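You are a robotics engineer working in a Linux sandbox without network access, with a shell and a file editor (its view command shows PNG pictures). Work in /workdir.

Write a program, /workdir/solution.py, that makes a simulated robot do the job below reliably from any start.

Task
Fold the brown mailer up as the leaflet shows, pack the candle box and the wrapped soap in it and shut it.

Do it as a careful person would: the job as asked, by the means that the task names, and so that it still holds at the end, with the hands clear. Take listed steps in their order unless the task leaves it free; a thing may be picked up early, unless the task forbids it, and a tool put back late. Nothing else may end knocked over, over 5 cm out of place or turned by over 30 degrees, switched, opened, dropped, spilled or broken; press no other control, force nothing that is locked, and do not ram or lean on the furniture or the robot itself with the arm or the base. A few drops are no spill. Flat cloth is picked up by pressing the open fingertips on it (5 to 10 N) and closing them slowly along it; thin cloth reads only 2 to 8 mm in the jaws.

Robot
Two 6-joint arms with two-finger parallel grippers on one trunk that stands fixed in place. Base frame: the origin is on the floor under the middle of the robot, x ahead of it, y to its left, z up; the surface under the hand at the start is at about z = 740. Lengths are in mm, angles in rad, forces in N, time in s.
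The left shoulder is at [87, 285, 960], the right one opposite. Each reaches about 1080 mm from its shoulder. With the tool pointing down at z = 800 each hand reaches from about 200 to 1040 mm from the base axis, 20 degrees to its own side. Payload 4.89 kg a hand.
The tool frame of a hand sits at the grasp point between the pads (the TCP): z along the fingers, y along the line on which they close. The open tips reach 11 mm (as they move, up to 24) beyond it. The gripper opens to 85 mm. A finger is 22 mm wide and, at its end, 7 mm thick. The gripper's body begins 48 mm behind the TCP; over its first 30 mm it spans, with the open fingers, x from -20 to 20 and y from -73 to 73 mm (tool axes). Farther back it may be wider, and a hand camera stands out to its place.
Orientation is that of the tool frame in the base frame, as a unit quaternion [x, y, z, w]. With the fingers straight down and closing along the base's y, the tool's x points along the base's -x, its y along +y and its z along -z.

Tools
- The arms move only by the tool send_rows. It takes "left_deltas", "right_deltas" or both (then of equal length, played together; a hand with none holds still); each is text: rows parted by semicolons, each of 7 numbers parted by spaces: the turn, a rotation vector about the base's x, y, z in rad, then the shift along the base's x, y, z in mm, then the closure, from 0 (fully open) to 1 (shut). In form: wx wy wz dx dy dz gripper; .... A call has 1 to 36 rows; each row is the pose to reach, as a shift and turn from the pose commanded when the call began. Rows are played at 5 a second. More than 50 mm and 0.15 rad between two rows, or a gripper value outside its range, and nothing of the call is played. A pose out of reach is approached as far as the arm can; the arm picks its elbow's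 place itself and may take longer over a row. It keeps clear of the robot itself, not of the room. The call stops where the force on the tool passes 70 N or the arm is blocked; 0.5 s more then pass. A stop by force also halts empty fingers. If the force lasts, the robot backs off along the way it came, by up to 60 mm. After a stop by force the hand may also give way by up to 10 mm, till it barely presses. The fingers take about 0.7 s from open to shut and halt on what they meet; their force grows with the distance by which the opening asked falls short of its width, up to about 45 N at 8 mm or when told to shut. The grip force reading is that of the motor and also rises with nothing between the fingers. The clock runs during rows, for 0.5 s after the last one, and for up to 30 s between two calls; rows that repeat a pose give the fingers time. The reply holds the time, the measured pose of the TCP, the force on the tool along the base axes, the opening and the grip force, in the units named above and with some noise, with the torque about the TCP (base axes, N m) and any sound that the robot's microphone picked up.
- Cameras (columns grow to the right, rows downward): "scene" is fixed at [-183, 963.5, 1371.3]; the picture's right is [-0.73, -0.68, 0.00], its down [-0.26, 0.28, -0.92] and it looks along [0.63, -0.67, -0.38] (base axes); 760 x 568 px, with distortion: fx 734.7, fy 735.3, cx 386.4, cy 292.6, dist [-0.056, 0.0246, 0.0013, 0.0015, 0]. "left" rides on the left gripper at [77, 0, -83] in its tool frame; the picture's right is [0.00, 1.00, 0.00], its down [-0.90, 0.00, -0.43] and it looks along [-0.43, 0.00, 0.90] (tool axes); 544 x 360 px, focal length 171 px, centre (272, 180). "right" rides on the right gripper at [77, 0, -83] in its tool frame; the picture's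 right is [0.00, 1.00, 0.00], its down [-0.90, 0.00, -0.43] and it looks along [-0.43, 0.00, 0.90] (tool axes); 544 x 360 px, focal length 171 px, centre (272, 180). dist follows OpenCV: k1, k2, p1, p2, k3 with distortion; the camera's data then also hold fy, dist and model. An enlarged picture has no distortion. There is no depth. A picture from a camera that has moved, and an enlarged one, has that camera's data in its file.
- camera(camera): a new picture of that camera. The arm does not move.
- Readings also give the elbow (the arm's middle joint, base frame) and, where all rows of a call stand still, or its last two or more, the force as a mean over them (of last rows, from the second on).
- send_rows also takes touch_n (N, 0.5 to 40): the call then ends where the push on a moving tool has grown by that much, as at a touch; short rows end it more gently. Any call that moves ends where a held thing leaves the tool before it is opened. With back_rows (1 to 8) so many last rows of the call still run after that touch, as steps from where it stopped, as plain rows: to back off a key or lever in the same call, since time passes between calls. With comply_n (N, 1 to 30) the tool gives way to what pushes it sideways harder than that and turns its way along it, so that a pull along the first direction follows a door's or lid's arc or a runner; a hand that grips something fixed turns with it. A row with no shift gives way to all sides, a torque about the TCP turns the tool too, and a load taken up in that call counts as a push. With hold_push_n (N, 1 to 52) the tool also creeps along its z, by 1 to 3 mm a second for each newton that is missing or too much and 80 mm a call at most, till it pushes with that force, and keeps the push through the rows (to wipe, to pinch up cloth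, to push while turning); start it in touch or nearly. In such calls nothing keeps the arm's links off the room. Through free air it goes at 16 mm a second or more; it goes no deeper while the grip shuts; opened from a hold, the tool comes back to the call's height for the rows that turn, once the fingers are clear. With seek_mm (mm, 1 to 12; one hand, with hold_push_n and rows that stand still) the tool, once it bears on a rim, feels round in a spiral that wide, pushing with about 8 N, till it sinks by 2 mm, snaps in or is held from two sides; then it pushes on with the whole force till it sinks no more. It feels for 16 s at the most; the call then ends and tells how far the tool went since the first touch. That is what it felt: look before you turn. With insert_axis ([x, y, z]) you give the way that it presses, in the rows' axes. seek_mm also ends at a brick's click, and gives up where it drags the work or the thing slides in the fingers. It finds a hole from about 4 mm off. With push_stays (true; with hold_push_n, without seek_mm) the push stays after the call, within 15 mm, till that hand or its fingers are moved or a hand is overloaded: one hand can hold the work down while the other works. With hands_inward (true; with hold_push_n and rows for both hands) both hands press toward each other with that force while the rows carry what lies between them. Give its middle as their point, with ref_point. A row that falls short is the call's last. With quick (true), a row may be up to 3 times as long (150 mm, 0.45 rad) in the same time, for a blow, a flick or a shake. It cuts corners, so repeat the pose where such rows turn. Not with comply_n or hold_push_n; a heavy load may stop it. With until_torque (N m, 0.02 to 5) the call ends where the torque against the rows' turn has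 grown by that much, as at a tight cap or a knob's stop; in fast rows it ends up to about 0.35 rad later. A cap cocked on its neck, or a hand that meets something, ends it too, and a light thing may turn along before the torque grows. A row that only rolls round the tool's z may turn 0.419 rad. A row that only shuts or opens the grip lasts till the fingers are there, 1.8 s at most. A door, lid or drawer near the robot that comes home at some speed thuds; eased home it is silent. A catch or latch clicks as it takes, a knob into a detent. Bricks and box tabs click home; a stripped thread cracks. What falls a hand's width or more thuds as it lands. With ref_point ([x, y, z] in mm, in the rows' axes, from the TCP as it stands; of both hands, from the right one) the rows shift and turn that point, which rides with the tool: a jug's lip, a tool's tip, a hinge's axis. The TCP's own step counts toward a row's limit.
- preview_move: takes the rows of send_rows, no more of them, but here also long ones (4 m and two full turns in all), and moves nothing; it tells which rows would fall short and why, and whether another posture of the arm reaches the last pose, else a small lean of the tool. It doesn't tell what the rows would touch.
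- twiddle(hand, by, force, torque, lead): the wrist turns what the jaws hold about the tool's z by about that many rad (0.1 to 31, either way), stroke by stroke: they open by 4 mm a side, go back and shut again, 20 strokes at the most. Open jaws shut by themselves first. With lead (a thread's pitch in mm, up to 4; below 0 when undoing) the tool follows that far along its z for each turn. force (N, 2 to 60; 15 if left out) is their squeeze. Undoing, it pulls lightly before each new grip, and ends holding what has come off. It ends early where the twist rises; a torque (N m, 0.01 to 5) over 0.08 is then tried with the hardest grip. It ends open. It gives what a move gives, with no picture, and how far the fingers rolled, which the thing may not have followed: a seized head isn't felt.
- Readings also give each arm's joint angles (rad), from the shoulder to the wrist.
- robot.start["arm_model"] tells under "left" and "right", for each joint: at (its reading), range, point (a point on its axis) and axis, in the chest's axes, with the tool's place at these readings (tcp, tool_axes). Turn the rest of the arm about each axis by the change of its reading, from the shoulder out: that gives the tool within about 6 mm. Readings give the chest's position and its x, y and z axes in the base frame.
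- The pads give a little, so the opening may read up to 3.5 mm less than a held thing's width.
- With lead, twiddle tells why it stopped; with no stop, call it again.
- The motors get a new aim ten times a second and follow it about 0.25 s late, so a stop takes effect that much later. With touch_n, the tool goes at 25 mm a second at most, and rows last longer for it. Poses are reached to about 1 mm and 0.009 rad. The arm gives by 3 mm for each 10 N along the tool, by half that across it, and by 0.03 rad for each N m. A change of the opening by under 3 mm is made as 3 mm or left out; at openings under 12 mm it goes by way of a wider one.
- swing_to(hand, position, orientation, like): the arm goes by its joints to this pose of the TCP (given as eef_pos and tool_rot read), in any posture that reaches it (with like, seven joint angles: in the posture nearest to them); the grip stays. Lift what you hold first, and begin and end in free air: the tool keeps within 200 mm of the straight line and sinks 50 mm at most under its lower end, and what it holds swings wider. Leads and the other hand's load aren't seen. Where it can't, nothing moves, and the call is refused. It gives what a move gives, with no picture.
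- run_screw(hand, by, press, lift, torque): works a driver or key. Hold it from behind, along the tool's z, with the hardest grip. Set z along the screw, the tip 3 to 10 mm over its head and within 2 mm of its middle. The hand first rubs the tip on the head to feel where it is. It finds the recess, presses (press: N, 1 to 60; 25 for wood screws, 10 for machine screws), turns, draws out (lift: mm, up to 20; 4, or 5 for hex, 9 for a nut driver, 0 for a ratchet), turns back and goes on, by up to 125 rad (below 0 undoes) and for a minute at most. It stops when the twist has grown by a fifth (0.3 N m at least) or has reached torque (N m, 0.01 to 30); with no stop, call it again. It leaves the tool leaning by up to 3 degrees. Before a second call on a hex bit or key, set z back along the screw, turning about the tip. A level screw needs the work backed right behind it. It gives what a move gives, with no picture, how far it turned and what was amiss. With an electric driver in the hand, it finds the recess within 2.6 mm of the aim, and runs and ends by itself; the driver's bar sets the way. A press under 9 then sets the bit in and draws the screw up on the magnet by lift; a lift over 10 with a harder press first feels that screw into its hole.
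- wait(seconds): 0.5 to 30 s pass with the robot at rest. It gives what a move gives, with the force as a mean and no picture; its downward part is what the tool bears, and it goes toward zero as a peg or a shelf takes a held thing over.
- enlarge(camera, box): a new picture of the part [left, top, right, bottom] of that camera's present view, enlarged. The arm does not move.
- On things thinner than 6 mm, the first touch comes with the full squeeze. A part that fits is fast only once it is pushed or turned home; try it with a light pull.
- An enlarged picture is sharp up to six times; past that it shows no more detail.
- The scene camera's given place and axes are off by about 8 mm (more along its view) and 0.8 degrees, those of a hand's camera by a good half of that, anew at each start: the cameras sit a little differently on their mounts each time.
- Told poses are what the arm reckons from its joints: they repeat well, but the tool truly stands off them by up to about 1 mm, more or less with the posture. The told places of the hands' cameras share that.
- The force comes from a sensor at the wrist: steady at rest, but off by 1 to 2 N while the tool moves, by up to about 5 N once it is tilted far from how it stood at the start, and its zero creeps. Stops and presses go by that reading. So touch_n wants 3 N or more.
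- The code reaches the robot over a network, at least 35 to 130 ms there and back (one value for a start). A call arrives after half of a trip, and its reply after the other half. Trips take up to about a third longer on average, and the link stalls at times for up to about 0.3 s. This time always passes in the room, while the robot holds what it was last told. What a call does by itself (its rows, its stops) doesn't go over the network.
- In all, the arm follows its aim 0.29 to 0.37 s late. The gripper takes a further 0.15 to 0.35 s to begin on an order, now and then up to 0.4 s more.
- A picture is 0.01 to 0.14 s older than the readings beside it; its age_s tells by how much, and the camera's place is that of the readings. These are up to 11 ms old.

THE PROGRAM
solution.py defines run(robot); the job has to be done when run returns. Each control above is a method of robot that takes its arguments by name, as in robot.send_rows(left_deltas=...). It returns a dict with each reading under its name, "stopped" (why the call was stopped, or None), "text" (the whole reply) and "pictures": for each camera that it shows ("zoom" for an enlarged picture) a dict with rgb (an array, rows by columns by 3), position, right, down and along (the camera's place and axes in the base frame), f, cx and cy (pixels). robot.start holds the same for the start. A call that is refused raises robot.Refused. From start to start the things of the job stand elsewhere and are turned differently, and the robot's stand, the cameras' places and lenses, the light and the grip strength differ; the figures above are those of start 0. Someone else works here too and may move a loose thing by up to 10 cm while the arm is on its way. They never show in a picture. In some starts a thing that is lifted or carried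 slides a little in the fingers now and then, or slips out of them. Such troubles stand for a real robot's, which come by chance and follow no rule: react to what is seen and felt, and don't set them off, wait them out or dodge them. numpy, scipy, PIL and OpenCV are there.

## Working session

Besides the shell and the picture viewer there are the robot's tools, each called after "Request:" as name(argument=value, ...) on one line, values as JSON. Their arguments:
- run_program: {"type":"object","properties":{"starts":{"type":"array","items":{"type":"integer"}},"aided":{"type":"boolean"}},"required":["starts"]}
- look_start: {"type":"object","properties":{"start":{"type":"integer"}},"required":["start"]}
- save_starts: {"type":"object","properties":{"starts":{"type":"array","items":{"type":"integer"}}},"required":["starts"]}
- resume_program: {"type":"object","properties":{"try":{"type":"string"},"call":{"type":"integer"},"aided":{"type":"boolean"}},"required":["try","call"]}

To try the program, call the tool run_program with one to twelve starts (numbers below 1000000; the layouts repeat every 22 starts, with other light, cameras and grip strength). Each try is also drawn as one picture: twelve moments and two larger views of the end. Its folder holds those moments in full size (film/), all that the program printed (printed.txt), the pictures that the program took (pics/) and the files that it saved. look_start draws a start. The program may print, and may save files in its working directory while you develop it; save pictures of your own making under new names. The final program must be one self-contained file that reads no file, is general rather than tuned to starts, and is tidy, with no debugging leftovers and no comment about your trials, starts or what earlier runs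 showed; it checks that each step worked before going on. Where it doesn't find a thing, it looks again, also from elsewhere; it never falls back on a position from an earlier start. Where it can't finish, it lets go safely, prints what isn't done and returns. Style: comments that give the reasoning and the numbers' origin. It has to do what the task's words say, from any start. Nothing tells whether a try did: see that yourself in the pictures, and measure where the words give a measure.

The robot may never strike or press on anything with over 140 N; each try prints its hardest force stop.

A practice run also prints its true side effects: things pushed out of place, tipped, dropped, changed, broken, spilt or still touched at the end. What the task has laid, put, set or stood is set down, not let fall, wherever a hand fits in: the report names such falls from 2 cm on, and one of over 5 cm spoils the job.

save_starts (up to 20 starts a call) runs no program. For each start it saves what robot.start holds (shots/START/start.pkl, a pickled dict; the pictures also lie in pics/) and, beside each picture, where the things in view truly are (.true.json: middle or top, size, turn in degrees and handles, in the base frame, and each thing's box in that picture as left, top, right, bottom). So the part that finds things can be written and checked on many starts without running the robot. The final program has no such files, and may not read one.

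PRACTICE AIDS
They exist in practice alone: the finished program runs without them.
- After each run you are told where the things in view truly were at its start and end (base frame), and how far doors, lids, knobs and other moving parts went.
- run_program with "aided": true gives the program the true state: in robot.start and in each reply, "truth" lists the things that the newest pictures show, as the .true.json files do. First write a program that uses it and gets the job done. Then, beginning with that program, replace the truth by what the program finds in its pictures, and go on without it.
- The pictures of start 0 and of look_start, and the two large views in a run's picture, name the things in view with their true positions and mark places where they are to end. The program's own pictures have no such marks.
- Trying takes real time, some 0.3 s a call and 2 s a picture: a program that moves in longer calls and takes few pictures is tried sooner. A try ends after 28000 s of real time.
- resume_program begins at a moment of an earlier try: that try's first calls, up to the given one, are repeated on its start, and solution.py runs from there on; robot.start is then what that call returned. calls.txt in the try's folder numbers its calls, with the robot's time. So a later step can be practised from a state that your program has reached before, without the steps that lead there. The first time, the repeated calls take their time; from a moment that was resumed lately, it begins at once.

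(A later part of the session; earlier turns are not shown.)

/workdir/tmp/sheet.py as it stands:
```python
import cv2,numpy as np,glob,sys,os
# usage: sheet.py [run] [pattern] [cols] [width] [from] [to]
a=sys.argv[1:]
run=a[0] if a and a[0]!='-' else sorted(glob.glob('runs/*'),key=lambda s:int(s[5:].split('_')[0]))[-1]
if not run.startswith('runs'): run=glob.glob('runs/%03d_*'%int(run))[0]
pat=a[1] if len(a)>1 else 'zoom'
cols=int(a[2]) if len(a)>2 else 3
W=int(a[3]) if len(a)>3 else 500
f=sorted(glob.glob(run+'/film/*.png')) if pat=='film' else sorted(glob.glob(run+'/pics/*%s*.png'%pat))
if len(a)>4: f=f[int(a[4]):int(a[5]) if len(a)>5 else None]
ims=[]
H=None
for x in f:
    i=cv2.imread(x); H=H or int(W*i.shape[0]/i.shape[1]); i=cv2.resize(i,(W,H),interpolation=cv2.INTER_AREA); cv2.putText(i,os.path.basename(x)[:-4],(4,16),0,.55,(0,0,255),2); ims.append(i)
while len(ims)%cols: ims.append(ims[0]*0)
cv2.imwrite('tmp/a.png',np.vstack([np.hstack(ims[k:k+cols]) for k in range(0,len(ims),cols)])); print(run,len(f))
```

```bash
cd /workdir && cat dev/model.py dev/bot.py && cat dev/m.py && cat mk.sh lg.sh
```

```text
import numpy as np
from scipy.spatial.transform import Rotation

UP = np.array([0.0, 0.0, 1.0])
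HAND = {1: 'right', -1: 'left'}


def unit(v):
    v = np.asarray(v, float)
    return v / np.linalg.norm(v)


def turn(axis, degrees):
    return Rotation.from_rotvec(unit(axis) * np.radians(degrees)).as_matrix()


def mirrored(half):
    return half + [(-x, y) for x, y in half[::-1]]


def make_panels():
    panels = {
        'base': (None, (0, 0), (1, 0), mirrored([(108, -61.5), (108, 61.5)])),
        'front': ('base', (0, -61.5), (-1, 0), mirrored([(105, -61.5), (105, -124)])),
        'back': ('base', (0, 61.5), (1, 0), mirrored([(105, 61.5), (105, 124.3)])),
        'lid': ('back', (0, 124.3), (1, 0), mirrored([(97, 124.3), (97, 244.1)])),
        'tuck': ('lid', (0, 244.1), (1, 0), mirrored([(92, 244.1), (92, 277), (87, 291), (73, 298)])),
    }
    ear = [(105, 63.5), (159, 63.5), (162, 66), (162, 106), (136, 119), (105, 121)]
    right = {
        'front ear': ('front', 105, [(x, -y) for x, y in ear]),
        'back ear': ('back', 105, ear),
        'outer': ('base', 108.2, [(108.2, -62.5), (171.4, -62.5), (171.4, 62.5), (108.2, 62.5)]),
        'top': ('outer', 171.4, [(171.4, -58.5), (178, -58.5), (178, 58.5), (171.4, 58.5)]),
        'inner': ('top', 178, [(178, -58.5), (238.5, -56), (238.5, 56), (178, 58.5)]),
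        'wing': ('lid', 97.1, [(97.1, 126), (110, 129), (126, 140), (151, 175), (151, 215), (97.1, 236)]),
    }
    for side in (1, -1):
        for name, (parent, x, outline) in right.items():
            parent = (parent, side) if parent in right else parent
            panels[name, side] = (parent, (side * x, 0), (0, -side), [(side * a, b) for a, b in outline])
    return panels


PANELS = make_panels()


def folded(panel, angles):
    """Rotation and shift that take a panel of the flat blank to its folded place."""
    parent, (x, y), (ax, ay), _ = PANELS[panel]
    if parent is None:
        return np.eye(3), np.zeros(3)
    rot, shift = folded(parent, angles)
    own, pivot = turn((ax, ay, 0), angles.get(panel, 0)), np.array([x, y, 1.5])
    return rot @ own, shift + rot @ (pivot - own @ pivot)


def spot(panel, angles, x, y, z=1.5):
    rot, shift = folded(panel, angles)
    return rot @ [x, y, z] + shift


def tip_reach(width):
    return np.sqrt(57.5 ** 2 - (width / 2 - 5.5) ** 2) - 33.0


def axes(z, x):
    z = unit(z)
    x = unit(np.asarray(x, float) - z * (z @ x))
    return np.column_stack([x, np.cross(z, x), z])


def aim(side, lean, toward, camera):
    """Tool axes: wrist leaning by `lean` toward azimuth `toward`; camera at azimuth `camera` before the lean."""
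    way = lambda a: np.array([side * np.cos(np.radians(a)), np.sin(np.radians(a)), 0.0])
    return turn(np.cross(UP, way(toward)), lean) @ axes(-UP, way(camera))


class Pose:
    """Tool pose by its TCP, axes and opening."""

    def __init__(self, point, rot, width):
        self.point, self.rot, self.width = np.array(point, float), rot, float(width)

    def moved(self, shift=(0, 0, 0), rot=np.eye(3), about=(0, 0, 0), width=None):
        point = rot @ (self.point - about) + about + np.asarray(shift, float)
        return Pose(point, rot @ self.rot, self.width if width is None else width)

    def backed(self, by, width=None):
        return self.moved(-by * self.rot[:, 2], width=width)

    def tip(self):
        return self.point + self.rot[:, 2] * tip_reach(self.width)


def tips_at(point, rot, width, finger=None):
    """Pose with the middle between the fingertips at point, or the inner edge of the tip that lies toward `finger`."""
    y = 0 if finger is None else np.sign(rot[:, 1] @ finger) * width / 2
    return Pose(np.asarray(point, float) - rot @ [0, y, tip_reach(width)], rot, width)


def rod_at(point, normal, rot):
    """Shut fingers whose nearest corner touches the face with this outward normal at point."""
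    x, y, z = np.asarray(normal) @ rot
    clear = max(11 * abs(x) + 7 * abs(y), 7.5 * abs(x) + 13.2 * abs(y) + 7 * z)
    return tips_at(point + clear * np.asarray(normal), rot, 0)


def finger_at(point, normal, rot, width, finger):
    """One open finger, the one toward `finger`, touching the face with this outward normal at point."""
    x, y, z = np.asarray(normal) @ rot
    y *= -np.sign(rot[:, 1] @ finger)
    clear = max(11 * abs(x) + max(0, 7 * y), 7.5 * abs(x) + 13.2 * y + 7 * z)
    return tips_at(point + clear * np.asarray(normal), rot, width, finger)


np.set_printoptions(precision=0, suppress=True, linewidth=220)
LOG = open('log.txt', 'w')
def log(*a): print(*a, file=LOG, flush=True)


class Bot:
    def __init__(self, robot):
        self.robot, self.T = robot, {}
        self.reading = robot.start
        self.told = {s: self.measured(s) for s in HAND}
        self.origin, self.rot = np.zeros(3), np.eye(3)
        self.note(robot.start); self.scene=None

    def measured(self, side):
        r, h = self.reading, HAND[side]
        w = r[h + '_grip_width']
        return Pose(r[h + '_eef_pos'], Rotation.from_quat(r[h + '_tool_rot']).as_matrix(), 0 if w < 12 else min(85, w))

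    def out(self, pose): return pose.moved(self.origin, self.rot)
    def local(self, pose): return pose.moved(-self.origin).moved(rot=self.rot.T)
    def at(self, side): return self.local(self.told[side])
    def force(self, side): return self.rot.T @ self.reading[HAND[side] + '_ft_force']

    def note(self, o):
        self.fresh = []
        for t in o.get('truth') or []:
            n = t['name'].replace('brown mailer ', ''); self.T[n] = t; self.fresh.append(n)

    def angles(self):
        ab = lambda n: ''.join(w[0] for w in n.split()).upper()
        m = self.T.get('brown mailer', {})
        return 'M%s %.0f t%s ' % (np.array(m.get('centre')).astype(int), m.get('yaw'), m.get('tilt')) + ' '.join('%s=%g' % (ab(n), self.T[n]['now']) for n in sorted(self.fresh) if 'now' in self.T[n] and abs(self.T[n]['now']) > 1.5)

    def see(self):
        m = self.T['brown mailer']
        self.origin, self.rot = np.array([*m['centre'][:2], 740.]), turn(UP, m['yaw'])

    def pic(self, at=(0, 0, 50), half=200):
        c = self.scene = self.scene or self.robot.start.get('pictures', {}).get('scene') or self.robot.camera(camera='scene')['pictures']['scene']
        d = self.origin + self.rot @ at - c['position']; z = d @ c['along']; u = c['cx'] + c['f'] * (d @ c['right']) / z; v = c['cy'] + c['f'] * (d @ c['down']) / z; k = half * c['f'] / z
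        o = self.robot.enlarge(camera='scene', box=[int(max(0, u - k)), int(max(0, v - k * .75)), int(min(759, u + k)), int(min(567, v + k * .75))])
        self.note(o); log('   pic', self.angles())

    def close(self, side, at, half):
        c = self.robot.camera(camera=HAND[side])['pictures'][HAND[side]]
        d = self.origin + self.rot @ at - c['position']; z = d @ c['along']; u = c['cx'] + c['f'] * (d @ c['right']) / z; v = c['cy'] + c['f'] * (d @ c['down']) / z; k = half * c['f'] / z
        o = self.robot.enlarge(camera=HAND[side], box=[int(max(0, u - k)), int(max(0, v - k * .66)), int(min(543, u + k)), int(min(359, v + k * .66))])
        self.note(o); log('   cam', self.angles())

    def cam(self, side):
        o = self.robot.camera(camera=HAND[side]); self.note(o); log('   cam', self.angles())

    def go(self, paths, step=45, hold=0, tag='', **options):
        rows = {}
        for side, path in paths.items():
            if np.linalg.norm(self.force(side)) < 3 and np.linalg.norm(self.measured(side).point - self.told[side].point) > 2.5:
                self.told[side] = self.measured(side).moved(width=self.told[side].width)
            a, rows[side] = self.told[side], []
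            for b in map(self.out, path):
                swing = Rotation.from_matrix(b.rot @ a.rot.T).as_rotvec()
                n = int(max(np.linalg.norm(b.point - a.point) / step, np.linalg.norm(swing) / 0.14)) + 1
                for k in np.arange(1, n + 1) / n:
                    rows[side].append(Pose(a.point + k * (b.point - a.point), Rotation.from_rotvec(k * swing).as_matrix() @ a.rot, a.width + k * (b.width - a.width)))
                a = b
        count = max(map(len, rows.values())) + hold
        for side in rows: rows[side] += rows[side][-1:] * (count - len(rows[side]))
        first = 0
        while first < count:
            for side in rows:
                a = self.told[side]
                options[HAND[side] + '_deltas'] = ';'.join(' '.join('%.4f' % v for v in (*Rotation.from_matrix(b.rot @ a.rot.T).as_rotvec(), *(b.point - a.point), np.clip(1 - b.width / 85, 0, 1))) for b in rows[side][first:first + 36])
                self.told[side] = rows[side][first:first + 36][-1]
            o = self.reading = self.robot.send_rows(**options); self.note(o); first += 36
            extra = [l for l in o['text'].split('\n') if not l.startswith(('time', 'left_', 'right_', 'chest', 'stops so far', 'left joints', 'right joints')) and 'changed by as much as was asked' not in l]
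            if extra and 'held thing left' not in extra[0]: log('   >>', extra)
            if o['stopped'] or 'hold_push_n' in options or 'reach' in o['text']:
                for side in rows: self.told[side] = self.measured(side).moved(width=self.told[side].width)
                break
        if tag: log('%-9s %.0f' % (tag, o['time']), ' | '.join('%s%s F%s T%s w%.0f g%.0f' % (HAND[s][0], self.local(self.measured(s)).tip(), self.force(s), 100 * self.rot.T @ o[HAND[s] + '_torque'], o[HAND[s] + '_grip_width'], o[HAND[s] + '_gripper_force']) for s in paths), *['(%.0f)' % self.force(s)[2] for s in HAND if s not in paths], 'STOP' if o['stopped'] else '', self.angles())
        return o


def run(robot):
    bot = Bot(robot); bot.origin, bot.rot = np.array([563.5, 2, 740]), turn(UP, -89)
    crease_tuck(bot, 1)
    shut(bot, 1)
    leave_rim(bot, -1); bot.pic(); robot.wait(seconds=20); bot.pic()
cd /workdir; cat dev/model.py dev/bot.py dev/stages.py dev/m.py > solution.py; python3 -c "import solution" && rm -f log.txt
cd /workdir; d=$(ls -d runs/* | sort -t/ -k2 -n | tail -1); echo $d; grep -v "   cam" $d/log.txt | sed -E 's/[LR][BF]E=(8[3-9]|90)(\.[0-9])? ?//g' | sed -E "s/[LR](IW=8[5-7]|OW=(89|90)|WT=9[34]|LW=9[01])(\\.[0-9])? ?//g" | cut -c1-${1:-230}; tail -n 5 $d/printed.txt; tail -n 1 $d/calls.txt | cut -c1-80
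```

```bash
cd /workdir && cat dev/stages.py
```

```text
def standby(side):
    return tips_at([side * 290, -30, 210], aim(side, 15, 0, -90), 85)


def press_pose(side, x, y, width, lean=5, toward=-90, camera=-90):
    pose = tips_at([side * x, y, 3], aim(side, lean, toward, camera), width)
    return pose.moved(UP * 11 * abs(pose.rot[2, 0]))


def hold_down(bot, side, pose, height=90):
    bot.go({side: [pose.moved(UP * height), pose.moved(UP * 12), pose.moved(UP * 3)]})
    bot.go({side: [pose]}, hold=9, hold_push_n=32, push_stays=True, insert_axis=[0, 0, -1], tag='hold')


def let_up(bot, side, height=100):
    bot.go({side: [bot.at(side).moved(UP * 20)]}, step=8)
    bot.go({side: [bot.at(side).moved(UP * height)]})


def pinch_front(side, angle, width, radius=33, off=0):
    rot, _ = folded('front', {'front': angle})
    return tips_at(spot('front', {'front': angle}, side * 45, -61.5 - radius, 1.5 + off), axes(rot[:, 1], [side, 0, 0]), width)


def fold_front(bot):
    hold_down(bot, 1, press_pose(1, 62, 15, 50, 30, 0, 0))
    rot = aim(-1, 35, -90, 0)
    under = lambda y, z: tips_at([-45, y, z], rot, 85, -UP)
    lifted = lambda a: tips_at(spot('front', {'front': a}, -45, -124, 0) + 12 * rot[:, 2], rot, 85, -UP)
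    bot.go({-1: [under(-160, 60), under(-150, 0), under(-130, -12), under(-118, -11)]}, tag='under')
    bot.go({-1: [lifted(a) for a in (5, 10, 20, 30, 40, 50)]}, step=8, tag='50')
    bot.go({-1: [pinch_front(-1, 55, w, 34 + w * 13 / 85, w / 2 - 1.5) for w in (85, 70, 55, 40, 25, 12)] + [pinch_front(-1, 55, 0, 34)]}, step=8, hold=4, tag='pinch')
    let_up(bot, 1)
    bot.go({1: [standby(1)]})
    bot.go({-1: [pinch_front(-1, a, 0) for a in np.linspace(55, 146, 12)]}, step=8, hold=2, tag='146')
    bot.go({-1: [pinch_front(-1, a, 0) for a in np.linspace(146, 80, 8)]}, step=8, tag='80')


def slide_to(bot, side, origin, rot):
    grip = bot.at(side)
    bot.origin, bot.rot = np.array(origin, float), rot
    bot.go({side: [grip]}, step=15, tag='slid')


def under_tuck(angle, width=85):
    x = np.interp(angle, (7, 40), (68, 58))
    off = np.interp(angle, (7, 40, 60, 90, 112), (18, 26, 21, 11, 12))
    return tips_at(spot('lid', {'back': angle}, x, 267, -off), aim(1, 52, 0, -90), width, -UP)


def on_back(angle, y=112):
    rot = aim(1, np.interp(y, (112, 267), (40, 50)), np.interp(y, (112, 190, 267), (25, 25, 5)), 180)
    return rod_at(spot('lid', {'back': angle}, np.interp(y, (112, 267), (30, 60)), y, 0), -folded('back', {'back': angle})[0][:, 2], rot)


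def fold_back(bot):
    grip = bot.at(-1)
    start = under_tuck(6.8)
    bot.go({-1: [grip.moved(rot=turn((0, -1, 0), 10), about=(-241, 0, 0))], 1: [start.moved((70, 15, 100)), start.moved((55, 15, 0))]}, step=30, tag='rolled')
    bot.go({1: [start.moved((25, 0, 0)), start]}, step=15, tag='rod')
    bot.go({-1: [grip]}, step=8, tag='down')
    bot.go({-1: [grip.moved(width=40)]}, hold=3, tag='open')
    bot.go({-1: [grip.backed(90, 40)]})
    hold_down(bot, -1, press_pose(-1, 50, -18, 70, 0))
    bot.go({1: [under_tuck(a) for a in np.linspace(8, 98, 12)]}, step=20, hold=1, tag='100')
    bot.go({1: [under_tuck(a) for a in np.linspace(98, 42, 6)]}, step=20, tag='42')
    let_up(bot, -1)
    hold_down(bot, -1, press_pose(-1, 205, 0, 85, 25, 0, 0))
    bot.go({1: [under_tuck(a) for a in np.linspace(42, 105, 8)] + [under_tuck(108, 0)]}, step=20, hold=1, tag='108')
    bot.go({1: [on_back(112, 267)]}, step=20, tag='112')
    bot.go({1: [on_back(a, y) for a, y in zip(np.linspace(112, 122, 4), np.linspace(267, 112, 4))]}, step=12, hold=1, tag='slid')
    bot.go({1: [on_back(a) for a in np.linspace(122, 140, 4)]}, step=5, hold=2, tag='140')
    bot.go({1: [on_back(a) for a in np.linspace(140, 158, 4)]}, step=5, hold=3, tag='158')
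    bot.go({1: [on_back(a) for a in np.linspace(158, 115, 5)] + [on_back(115).moved((40, 70, 10)), on_back(115).moved((190, 70, 100))]}, step=20, tag='80')
    let_up(bot, -1)
    bot.go({s: [standby(s)] for s in HAND}, tag='done')


EAR_AIMS = {'back': ((0, 45, 25), (45, 45, 0), (90, 40, -20), (130, 30, -45), (165, 22, -70)),
            'front': ((0, 40, -30), (45, 40, -20), (90, 40, 0), (130, 30, 20), (165, 20, 50))}


def on_ear(side, wall, angle, gap=0):
    panel, way = (wall + ' ear', side), 1 if wall == 'back' else -1
    angles = {wall: np.interp(angle, (-30, 0, 90, 150), (80, 88, 86, 70)), panel: angle}
    keys = np.array(EAR_AIMS[wall])
    lean, toward = (np.interp(angle, keys[:, 0], keys[:, k]) for k in (1, 2))
    return rod_at(spot(panel, angles, side * 147, way * 82, -gap), -folded(panel, angles)[0][:, 2], aim(side, lean, toward, -90))


def fold_ear(bot, side, wall):
    start = on_ear(side, wall, -25, 10)
    bot.go({side: [start.backed(30).moved(UP * 80), start.backed(30), start]}, tag=wall + ' ear')
    bot.go({side: [on_ear(side, wall, a) for a in np.linspace(-25, 90, 10)]}, step=10, tag='  90')
    bot.go({side: [on_ear(side, wall, a) for a in np.linspace(90, 165, 7)]}, step=10, hold=1, tag='  165')
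    bot.go({side: [on_ear(side, wall, a) for a in np.linspace(165, 65, 7)] + [on_ear(side, wall, 65).backed(110)]}, step=20, tag='  off')


def fold_ears(bot, side):
    hold_down(bot, -side, press_pose(-side, 45, -8, 60, 0))
    for wall in ('back', 'front'):
        fold_ear(bot, side, wall)
    let_up(bot, -side)
    bot.go({s: [standby(s)] for s in HAND}, tag='done')


def on_side(side, outer, top, inner, radius, lean, finger, gap=0, y=-8):
    angles = {('outer', side): outer, ('top', side): top, ('inner', side): inner}
    point, normal = spot(('inner', side), angles, side * (178 + radius), y, -gap), -folded(('inner', side), angles)[0][:, 2]
    width = 75 if finger > 0 else 65 if outer < 80 else (117 - side * point[0]) / np.cos(np.radians(lean))
    return finger_at(point, normal, aim(side, lean, 0, -90), width, [finger * side, 0, 0])


CREASE = ((55, 0, 0, 46, 35), (70, 0, 0, 35, 35), (88, 0, 0, 16, 33), (90, 20, 4, 16, 28), (90, 45, 6, 16, 18), (90, 66, 8, 16, 10))
ROLL = ((48, 35, 0, 42, 40), (62, 55, 0, 42, 38), (75, 65, 0, 42, 35), (85, 78, 4, 40, 30), (86, 88, 10, 38, 20), (87, 90, 24, 37, 10), (88, 90, 40, 38, 3), (89, 90, 55, 42, 0), (90, 90, 70, 49, 0))


def grip_front(bot, side):
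    pose = lambda y, w: tips_at([side * 45, y, 38], aim(side, 25, 0, 0), w)
    bot.go({side: [pose(-66, 60).backed(100), pose(-66, 60)]})
    bot.go({side: [pose(-62, 0)]}, hold=5)
    bot.go({side: [pose(-61.5, 0).moved(-2 * UP)]}, hold=1, tag='grip')


def crease_side(bot, side, pivot):
    grip = bot.at(-side)
    rot = aim(side, 35, 0, -90)
    lifted = lambda a: tips_at(spot(('inner', side), {('outer', side): a}, side * 238.5, -8, 0) + 12 * rot[:, 2], rot, 85, -UP)
    start = lifted(7)
    tilt = np.degrees(34 / (238 + pivot))
    bot.go({-side: [grip.moved(rot=turn((0, -side, 0), tilt), about=(-side * pivot, 0, 0))], side: [start.moved((side * 30, 0, 100)), start.moved((side * 30, 0, 0))]}, step=30, tag='rolled')
    bot.go({side: [start]}, step=10, tag='under')
    bot.go({-side: [grip]}, step=6, tag='down')
    bot.go({side: [lifted(a) for a in np.linspace(7, 50, 7)]}, step=12, tag='50')
    bot.go({side: [on_side(side, *k, 1) for k in CREASE]}, step=5, hold=2, tag='crease')
    bot.go({side: [on_side(side, *k, 1) for k in ((90, 35, 0, 16, 20), (70, 35, 0, 25, 30), (45, 35, 0, 35, 35))] + [on_side(side, 45, 35, 0, 35, 35, 1, 30)]}, step=10, tag='back')


def roll_side(bot, side):
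    start = on_side(side, *ROLL[0], -1, 20)
    bot.go({side: [start.moved((0, 0, 30)), start]})
    for part in (ROLL[:6], ROLL[6:]):
        bot.go({side: [on_side(side, *k, -1) for k in part]}, step=5, hold=1, tag='roll %d' % part[-1][2])
    latch(bot, side)


def latch(bot, side):
    swung = lambda height, angle: palm_on(side, 105, height, 24).moved(rot=turn((0, -side, 0), angle), about=(side * 105, -17, height))
    bot.go({side: [palm_on(side, 100, 72, 33)]}, step=6, tag='lean')
    bot.go({side: [palm_on(side, 104.9, 71, w) for w in (13, 0)]}, step=1.5, hold=4, tag='squeeze')
    bot.go({side: [swung(71, 0)]}, hold=3, tag='open')
    bot.go({side: [swung(64, 0)] + [swung(64, a) for a in np.linspace(2, 12, 6)]}, step=2, hold=1, tag='swing')
    for force in (35, 45, 50, 55, 60, 64, 64, 64):
        heard = bot.go({side: [bot.at(side).moved(-UP * 0.42 * (force - bot.force(side)[2]))]}, step=2, hold=8, tag='push')['text']
        if 'click' in heard: break
    bot.go({side: [swung(72, 0)]}, step=6, tag='up')
    bot.go({side: [palm_on(side, 105, 72, 40).backed(80)]})
    return 'click' in heard


def on_ears(side, angle, gap=0):
    x, y, z = spot(('back ear', side), {'back': angle, ('back ear', side): 85}, side * 152, 111)
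    return tips_at([x, 0, z + gap], aim(side, 0, 0, 0), 2 * y - 7)


def press_ears(bot, side):
    bot.go({side: [bot.at(side).moved(width=40)]}, hold=3)
    bot.go({side: [bot.at(side).backed(70), on_ears(side, 62, 40), on_ears(side, 62, 6)]}, tag='over')
    bot.go({side: [on_ears(side, a, -1) for a in np.linspace(62, 91, 8)]}, step=3, hold=2, tag='ears')
    bot.go({side: [bot.at(side)]}, hold=6, hold_push_n=20, push_stays=True, tag='press')


def palm_on(side, x, height, width, lean=38):
    rot = aim(side, lean, -90, -90)
    return Pose([side * x, -17, height] - rot @ [11, 0, -50], rot, width)


def on_rim(side):
    rot = aim(side, 30, 0, 0)
    return tips_at([side * 113, -18, 64], rot, 60)


def hold_rim(bot, side):
    pose = on_rim(side)
    bot.go({side: [pose.backed(70), pose.backed(5)]})
    bot.go({side: [pose]}, hold=9, hold_push_n=32, push_stays=True, insert_axis=[0, 0, -1], tag='hold')


def leave_rim(bot, side):
    bot.go({side: [bot.at(side).moved(UP * 20)]}, step=8)
    bot.go({side: [bot.at(side).backed(70), standby(side)]})


WING_AIMS = ((0, 40, 40), (45, 45, 20), (90, 48, -10), (130, 42, -45), (165, 32, -75))


def on_wing(side, angle, gap=0):
    angles = {'back': 90, 'lid': np.interp(angle, (0, 20, 90, 165), (0, 8, 0, -9)), ('wing', side): angle}
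    keys = np.array(WING_AIMS)
    lean, toward = (np.interp(angle, keys[:, 0], keys[:, k]) for k in (1, 2))
    return rod_at(spot(('wing', side), angles, side * 137, 180, -gap), -folded(('wing', side), angles)[0][:, 2], aim(side, lean, toward, -90))


def fold_wing(bot, side):
    start = on_wing(side, -5, 12)
    bot.go({side: [start.moved((side * 70, 20, 70)), start.moved((side * 10, 15, 10)), start]}, tag='wing')
    bot.go({side: [on_wing(side, a) for a in np.linspace(-5, 90, 9)]}, step=10, tag='  90')
    bot.go({side: [on_wing(side, a) for a in np.linspace(90, 168, 7)]}, step=10, hold=2, tag='  165')
    bot.go({side: [on_wing(side, a) for a in np.linspace(165, 65, 7)] + [on_wing(side, 65).backed(80), standby(side)]}, step=20, tag='  off')


def pinch_tuck(side, tuck, width):
    angles = {'back': 90, 'lid': np.interp(tuck, (0, 30), (0, -14)), 'tuck': tuck}
    rot, _ = folded('tuck', angles)
    return tips_at(spot('tuck', angles, side * 20, 244.1 + 17), axes(-rot[:, 1], [side, 0, 0]), width)


def crease_tuck(bot, side):
    start = pinch_tuck(side, 0, 50)
    bot.go({side: [start.backed(55).moved((side * 120, -20, 0)), start.backed(55), start]}, tag='over')
    bot.go({side: [pinch_tuck(side, 0, 0)]}, hold=5, tag='pinch')
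    bot.go({side: [pinch_tuck(side, a, 0) for a in np.linspace(0, 94, 13)]}, hold=1, tag='80')
    bot.go({side: [pinch_tuck(side, a, 0) for a in np.linspace(94, 50, 6)]}, tag='40')
    bot.go({side: [pinch_tuck(side, 50, 40)]}, hold=3)
    bot.go({side: [pinch_tuck(side, 50, 40).backed(60)]}, tag='off')


def astride(side, lid, tuck, radius, width=54):
    angles = {'back': 90, 'lid': lid, 'tuck': tuck}
    rot, shift = folded('lid', angles)
    point = spot('tuck', angles, side * 15, 244.1 + radius, 0)
    slope = np.arcsin((point - shift) @ rot[:, 2] / width)
    chord = np.cos(slope) * rot[:, 1] + np.sin(slope) * rot[:, 2]
    return tips_at(point, axes(np.cross([1, 0, 0], chord), [side, 0, 0]), width, chord)


SHUT = (((0, 46, 40), (10, 46, 40), (22, 48, 40)), ((24, 60, 40), (26, 75, 39)), ((28, 90, 37), (31, 105, 35), (35, 117, 33)), ((45, 117, 33), (55, 117, 32)), ((62, 114, 32), (67, 110, 32), (71, 107, 32)))


def shut(bot, side):
    start = astride(side, *SHUT[0][0]).backed(15)
    bot.go({side: [start.backed(30).moved((0, -70, 50)), start.backed(30).moved(UP * 15), start]}, tag='behind')
    for part in SHUT:
        bot.go({side: [astride(side, *k) for k in part]}, step=6, hold=1, tag='%d/%d' % part[-1][:2])
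    bot.pic((0, 0, 80), 170)
    down = lambda z: tips_at([side * 15, -45, z], aim(side, 0, 0, 0), 54)
    bot.go({side: [down(92), down(72)]}, step=6, tag='down')
    bot.go({side: [down(62)]}, step=3, hold=6, tag='press')
    bot.go({side: [down(130), standby(side)]}, step=20, tag='up')
```

Request:
resume_program(try="043_start2", call=157, aided=true)

```text
start 2: the program ran to its end; ended at 474 s after 22 calls; force stops 0; side effects: none; picture: runs/045_start2/film.png
truly, at the start (base frame, mm): brown mailer middle [634.0, -88.0, 741.0], turned -100.0 degrees; candle box middle [610.0, 306.0, 749.0], turned 125.0 degrees; brown mailer inside top [638.0, -89.0, 743.0], turned -100.0 degrees; wrapped soap middle [623.0, -494.0, 750.0], turned 11.0 degrees; brown mailer left front ear middle [567.0, 59.0, 741.0], turned to -0.0 degrees (shut 90.0, open 0.0); brown mailer right inner wall middle [597.0, -294.0, 741.0], turned to 0.0 degrees (shut 90.0, open 0.0); brown mailer right wall top middle [603.0, -260.0, 741.0], turned to 0.0 degrees (shut 90.0, open 0.0); brown mailer right front ear middle [520.0, -202.0, 741.0], turned to -0.0 degrees (shut 90.0, open 0.0); brown mailer right outer wall middle [609.0, -226.0, 741.0], turned to 0.0 degrees (shut 90.0, open 0.0); brown mailer left wall top middle [665.0, 84.0, 741.0], turned to 0.0 degrees (shut 90.0, open 0.0); brown mailer left outer wall middle [658.0, 50.0, 741.0], turned to 0.0 degrees (shut 90.0, open 0.0); brown mailer left inner wall middle [671.0, 118.0, 741.0], turned to 0.0 degrees (shut 90.0, open 0.0); brown mailer front wall middle [542.0, -72.0, 741.0], turned to 0.0 degrees (shut 90.0, open 0.0); brown mailer right back ear middle [701.0, -234.0, 741.0], turned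 to 0.0 degrees (shut 90.0, open 0.0); brown mailer left back ear middle [747.0, 26.0, 741.0], turned to 0.0 degrees (shut 90.0, open 0.0); brown mailer back wall middle [726.0, -104.0, 741.0], turned to -0.0 degrees (shut 90.0, open 0.0)
truly, at the end (base frame, mm): brown mailer middle [565.0, 1.0, 741.0], turned -88.0 degrees; candle box middle [611.0, 306.0, 749.0], turned 126.0 degrees; wrapped soap middle [623.0, -494.0, 750.0], turned 11.0 degrees; brown mailer right wall top middle [567.0, -104.0, 804.0], turned to 93.5 degrees (shut 90.0, open 0.0); brown mailer left wall top middle [562.0, 106.0, 804.0], turned to 93.7 degrees (shut 90.0, open 0.0); brown mailer right outer wall middle [568.0, -108.0, 773.0], turned to 89.6 degrees (shut 90.0, open 0.0); brown mailer right lid wing middle [566.0, -96.0, 784.0], turned to 90.2 degrees (shut 90.0, open 0.0); brown mailer right front ear middle [533.0, -105.0, 772.0], turned to 89.5 degrees (shut 90.0, open 0.0); brown mailer left outer wall middle [562.0, 109.0, 773.0], turned to 89.6 degrees (shut 90.0, open 0.0); brown mailer left lid wing middle [561.0, 97.0, 784.0], turned to 90.8 degrees (shut 90.0, open 0.0); brown mailer right inner wall middle [567.0, -100.0, 773.0], turned to 85.8 degrees (shut 90.0, open 0.0); brown mailer right back ear middle [601.0, -103.0, 771.0], turned to 89.6 degrees (shut 90.0, open 0.0); brown mailer lid middle [565.0, 1.0, 807.0], turned to 86.5 degrees (shut 90.0, open 0.0); brown mailer tuck flap middle [506.0, -1.0, 781.0], turned to 93.0 degrees (shut 90.0, open 0.0); brown mailer front wall middle [503.0, -1.0, 773.0], turned to 89.4 degrees (shut 90.0, open 0.0); brown mailer back wall middle [626.0, 3.0, 773.0], turned to 91.1 degrees (shut 90.0, open 0.0)
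truly, parts that move: brown mailer left front ear turns from 90 (shut) to 0 (open) degrees: -0 at the start, -0 to -0 on the way, -0 at the end; brown mailer right inner wall turns from 90 (shut) to 0 (open) degrees: 0 at the start, 0 to 85.8 on the way, 85.8 at the end; brown mailer right wall top turns from 90 (shut) to 0 (open) degrees: 0 at the start, 0 to 93.5 on the way, 93.5 at the end; brown mailer right front ear turns from 90 (shut) to 0 (open) degrees: -0 at the start, -0 to 89.5 on the way, 89.5 at the end; brown mailer right outer wall turns from 90 (shut) to 0 (open) degrees: 0 at the start, 0 to 89.6 on the way, 89.6 at the end; brown mailer left wall top turns from 90 (shut) to 0 (open) degrees: 0 at the start, 0 to 93.8 on the way, 93.7 at the end; brown mailer left outer wall turns from 90 (shut) to 0 (open) degrees: 0 at the start, 0 to 90.4 on the way, 89.6 at the end; brown mailer left inner wall turns from 90 (shut) to 0 (open) degrees: 0 at the start, 0 to 85.6 on the way, 85.6 at the end
```

```bash
cd /workdir && sh lg.sh
```

```text
runs/045_start2
over      411 r[ 20.  62. 201.] F[ 0. -0.  1.] T[2. 1. 4.] w50 g0 (31)  M[563   2 742] -89 t0 BW=89.2 FW=89.9 
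pinch     413 r[ 20.  62. 201.] F[-0. -0.  3.] T[ -4. -31.  18.] w3 g40 (31)  M[563   2 741] -89 t0 BW=89.3 FW=89.9 
80        416 r[ 20.  73. 185.] F[ 2. -1.  4.] T[ -7. -10.  38.] w3 g40 (30)  M[564   2 741] -88 t0 BW=85.9 FW=89.9 L=-7 TF=91.2
40        419 r[ 20.  80. 196.] F[-1.  0.  6.] T[18. -1. 47.] w3 g41 (31)  M[564   2 741] -88 t0 BW=86.8 FW=89.9 L=-8.6 TF=48.5
off       422 r[ 20.  46. 242.] F[-0.  1.  0.] T[-8. -5. -2.] w40 g0 (30)  M[564   2 741] -88 t0 BW=88.9 FW=89.9 TF=42.1
   >> ['right hand out of reach, approached as far as the arm can: row 13 (row 13: joint 3 at its end (1 is at the shoulder); short by 38.0 mm and 0.052 rad)']
behind    425 r[ 16.  17. 262.] F[-0. -0.  2.] T[18. -6.  3.] w54 g0 (33)  M[564   1 741] -88 t0 BW=89 FW=89.9 TF=42.1
   >> ['right hand out of reach, approached as far as the arm can: row 5 (row 5: joint 3 at its end (1 is at the shoulder); short by 6.0 mm and 0.0 rad)']
22/48     427 r[ 17.  24. 240.] F[-1. -0.  1.] T[15. -4.  3.] w54 g0 (32)  M[564   1 741] -88 t0 BW=89.1 FW=89.9 TF=42.1
26/75     431 r[ 15.  -4. 161.] F[ 1. -1.  8.] T[0. 1. 3.] w57 g2 (32)  M[564   1 741] -88 t0 BW=91.2 FW=89.9 L=17.9 TF=85.4
35/117    433 r[ 15.   2. 128.] F[ 1. -1.  6.] T[-7. -7.  7.] w59 g3 (33)  M[564   1 741] -88 t0 BW=91.2 FW=89.9 L=23.2 TF=119.8
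55/117    435 r[ 15. -15. 103.] F[ 1. -1.  4.] T[-7.  0.  5.] w58 g3 (32)  M[564   1 741] -88 t0 BW=91.2 FW=89.9 L=43.9 TF=120.4
71/107    437 r[ 15. -30.  82.] F[ 1. -2.  3.] T[-16.   4.   7.] w58 g3 (33)  M[564   1 741] -88 t0 BW=91.2 FW=89.9 L=64.5 TF=111.7
   pic M[564   1 741] -88 t0 BW=91.2 FW=89.9 L=64.5 TF=111.7
down      439 r[ 15. -46.  91.] F[ 1. -0.  4.] T[0. 4. 3.] w56 g1 (33) STOP M[564   1 741] -88 t0 FW=89.8 L=67.1 TF=103.8
press     443 r[ 15. -44.  62.] F[ 0. -1.  4.] T[ 4. -0.  3.] w55 g0 (32)  M[564   1 741] -88 t0 FW=89.4 L=86.5 TF=93
up        448 r[290. -29. 209.] F[-0.  0.  1.] T[-3. -7.  2.] w85 g0 (33)  M[564   1 741] -88 t0 BW=91.1 FW=89.4 L=86.5 TF=93
   pic M[565   1 741] -88 t0 L=86.5 TF=93
   pic M[565   1 741] -88 t0 L=86.5 TF=93
179 473.9 s enlarge
```

View /workdir/runs/045_start2/film.png

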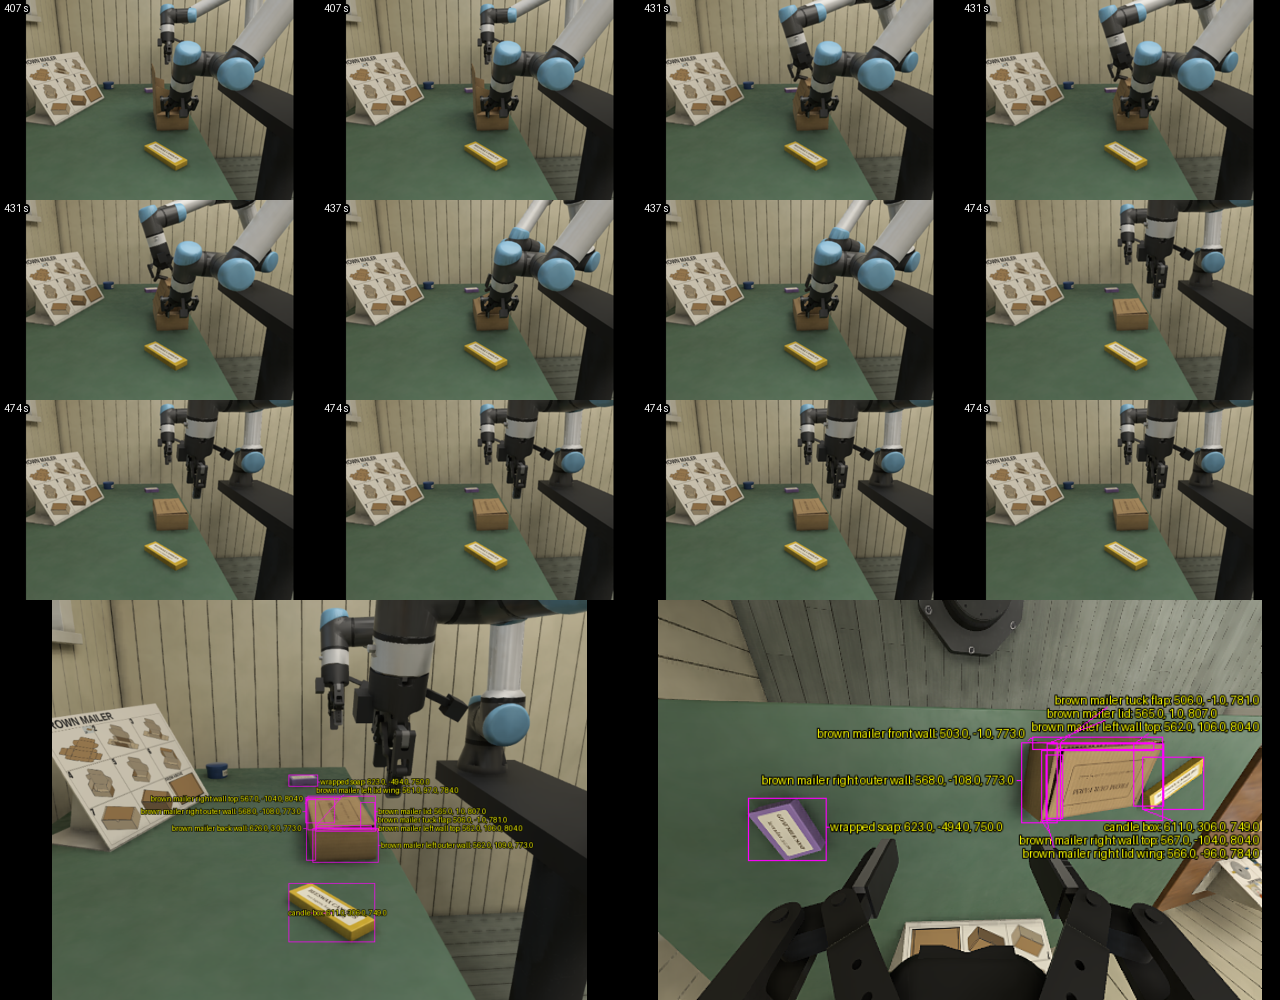

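```bash
cd /workdir && ls runs/045_start2/pics; python3 tmp/sheet.py - zoom 3 500
```

```text
207_zoom.json
207_zoom.png
221_scene.json
221_scene.png
222_zoom.json
222_zoom.png
228_zoom.json
228_zoom.png
231_zoom.json
231_zoom.png
runs/045_start2 4
```

View /workdir/tmp/a.png

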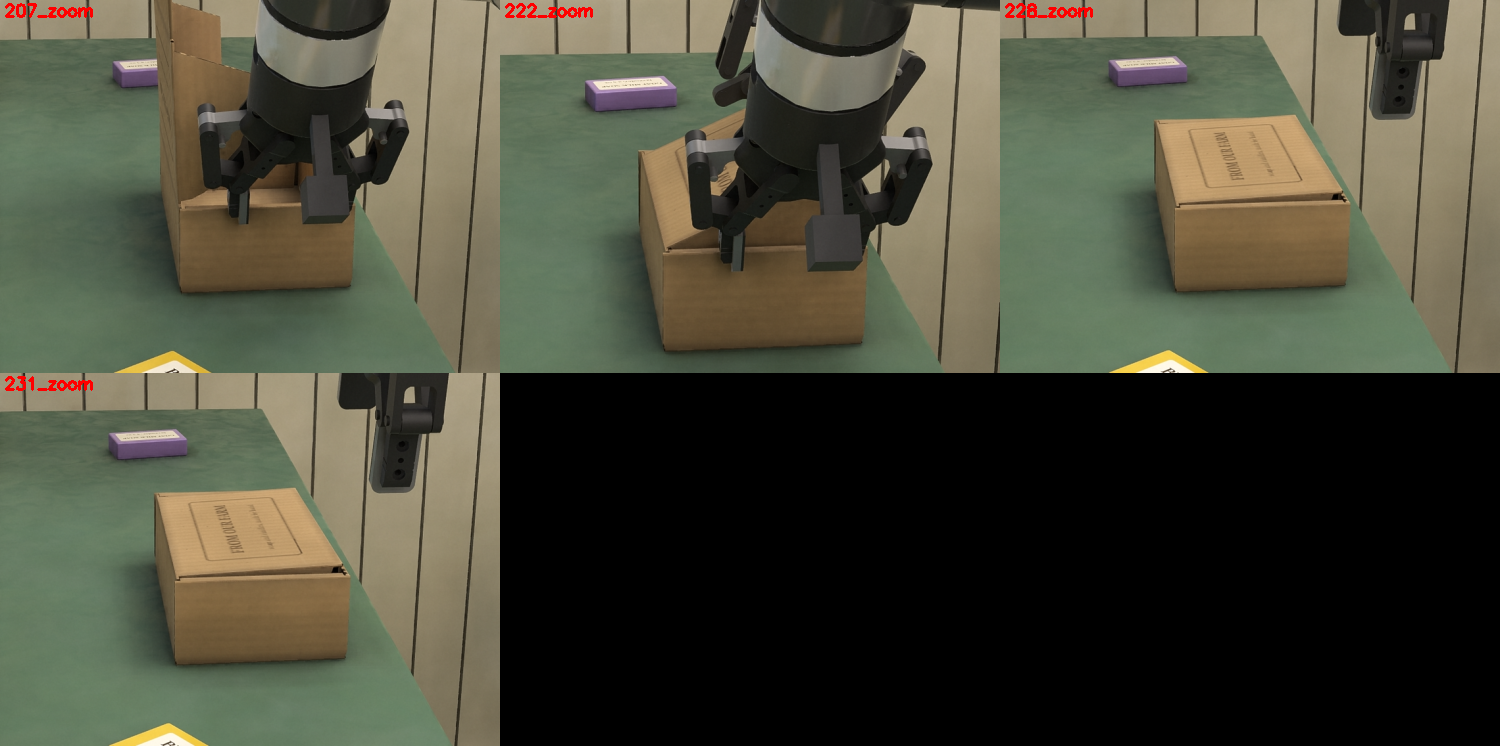

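```bash
cd /workdir; ls runs/045_start2 runs/045_start2/film; cat runs/045_start2/calls.txt | tail -25 | cut -c1-150
```

```text
runs/045_start2:
calls.txt
film
film.png
log.txt
pics
printed.txt
solution.py

runs/045_start2/film:
00_407s.png
01_407s.png
02_431s.png
03_431s.png
04_431s.png
05_437s.png
06_437s.png
07_474s.png
08_474s.png
09_474s.png
10_474s.png
11_474s.png
155 401.5 s send_rows
156 406.8 s send_rows
157 406.9 s enlarge
158 411.0 s send_rows
159 412.9 s send_rows
160 416.4 s send_rows
161 419.2 s send_rows
162 420.7 s send_rows
163 421.9 s send_rows
164 425.1 s send_rows
165 426.8 s send_rows
166 430.7 s send_rows
167 433.0 s send_rows
168 435.1 s send_rows
169 437.4 s send_rows
170 437.4 s camera
171 437.5 s enlarge
172 439.4 s send_rows
173 443.3 s send_rows
174 447.8 s send_rows
175 449.7 s send_rows
176 453.2 s send_rows
177 453.3 s enlarge
178 473.8 s wait
179 473.9 s enlarge
```

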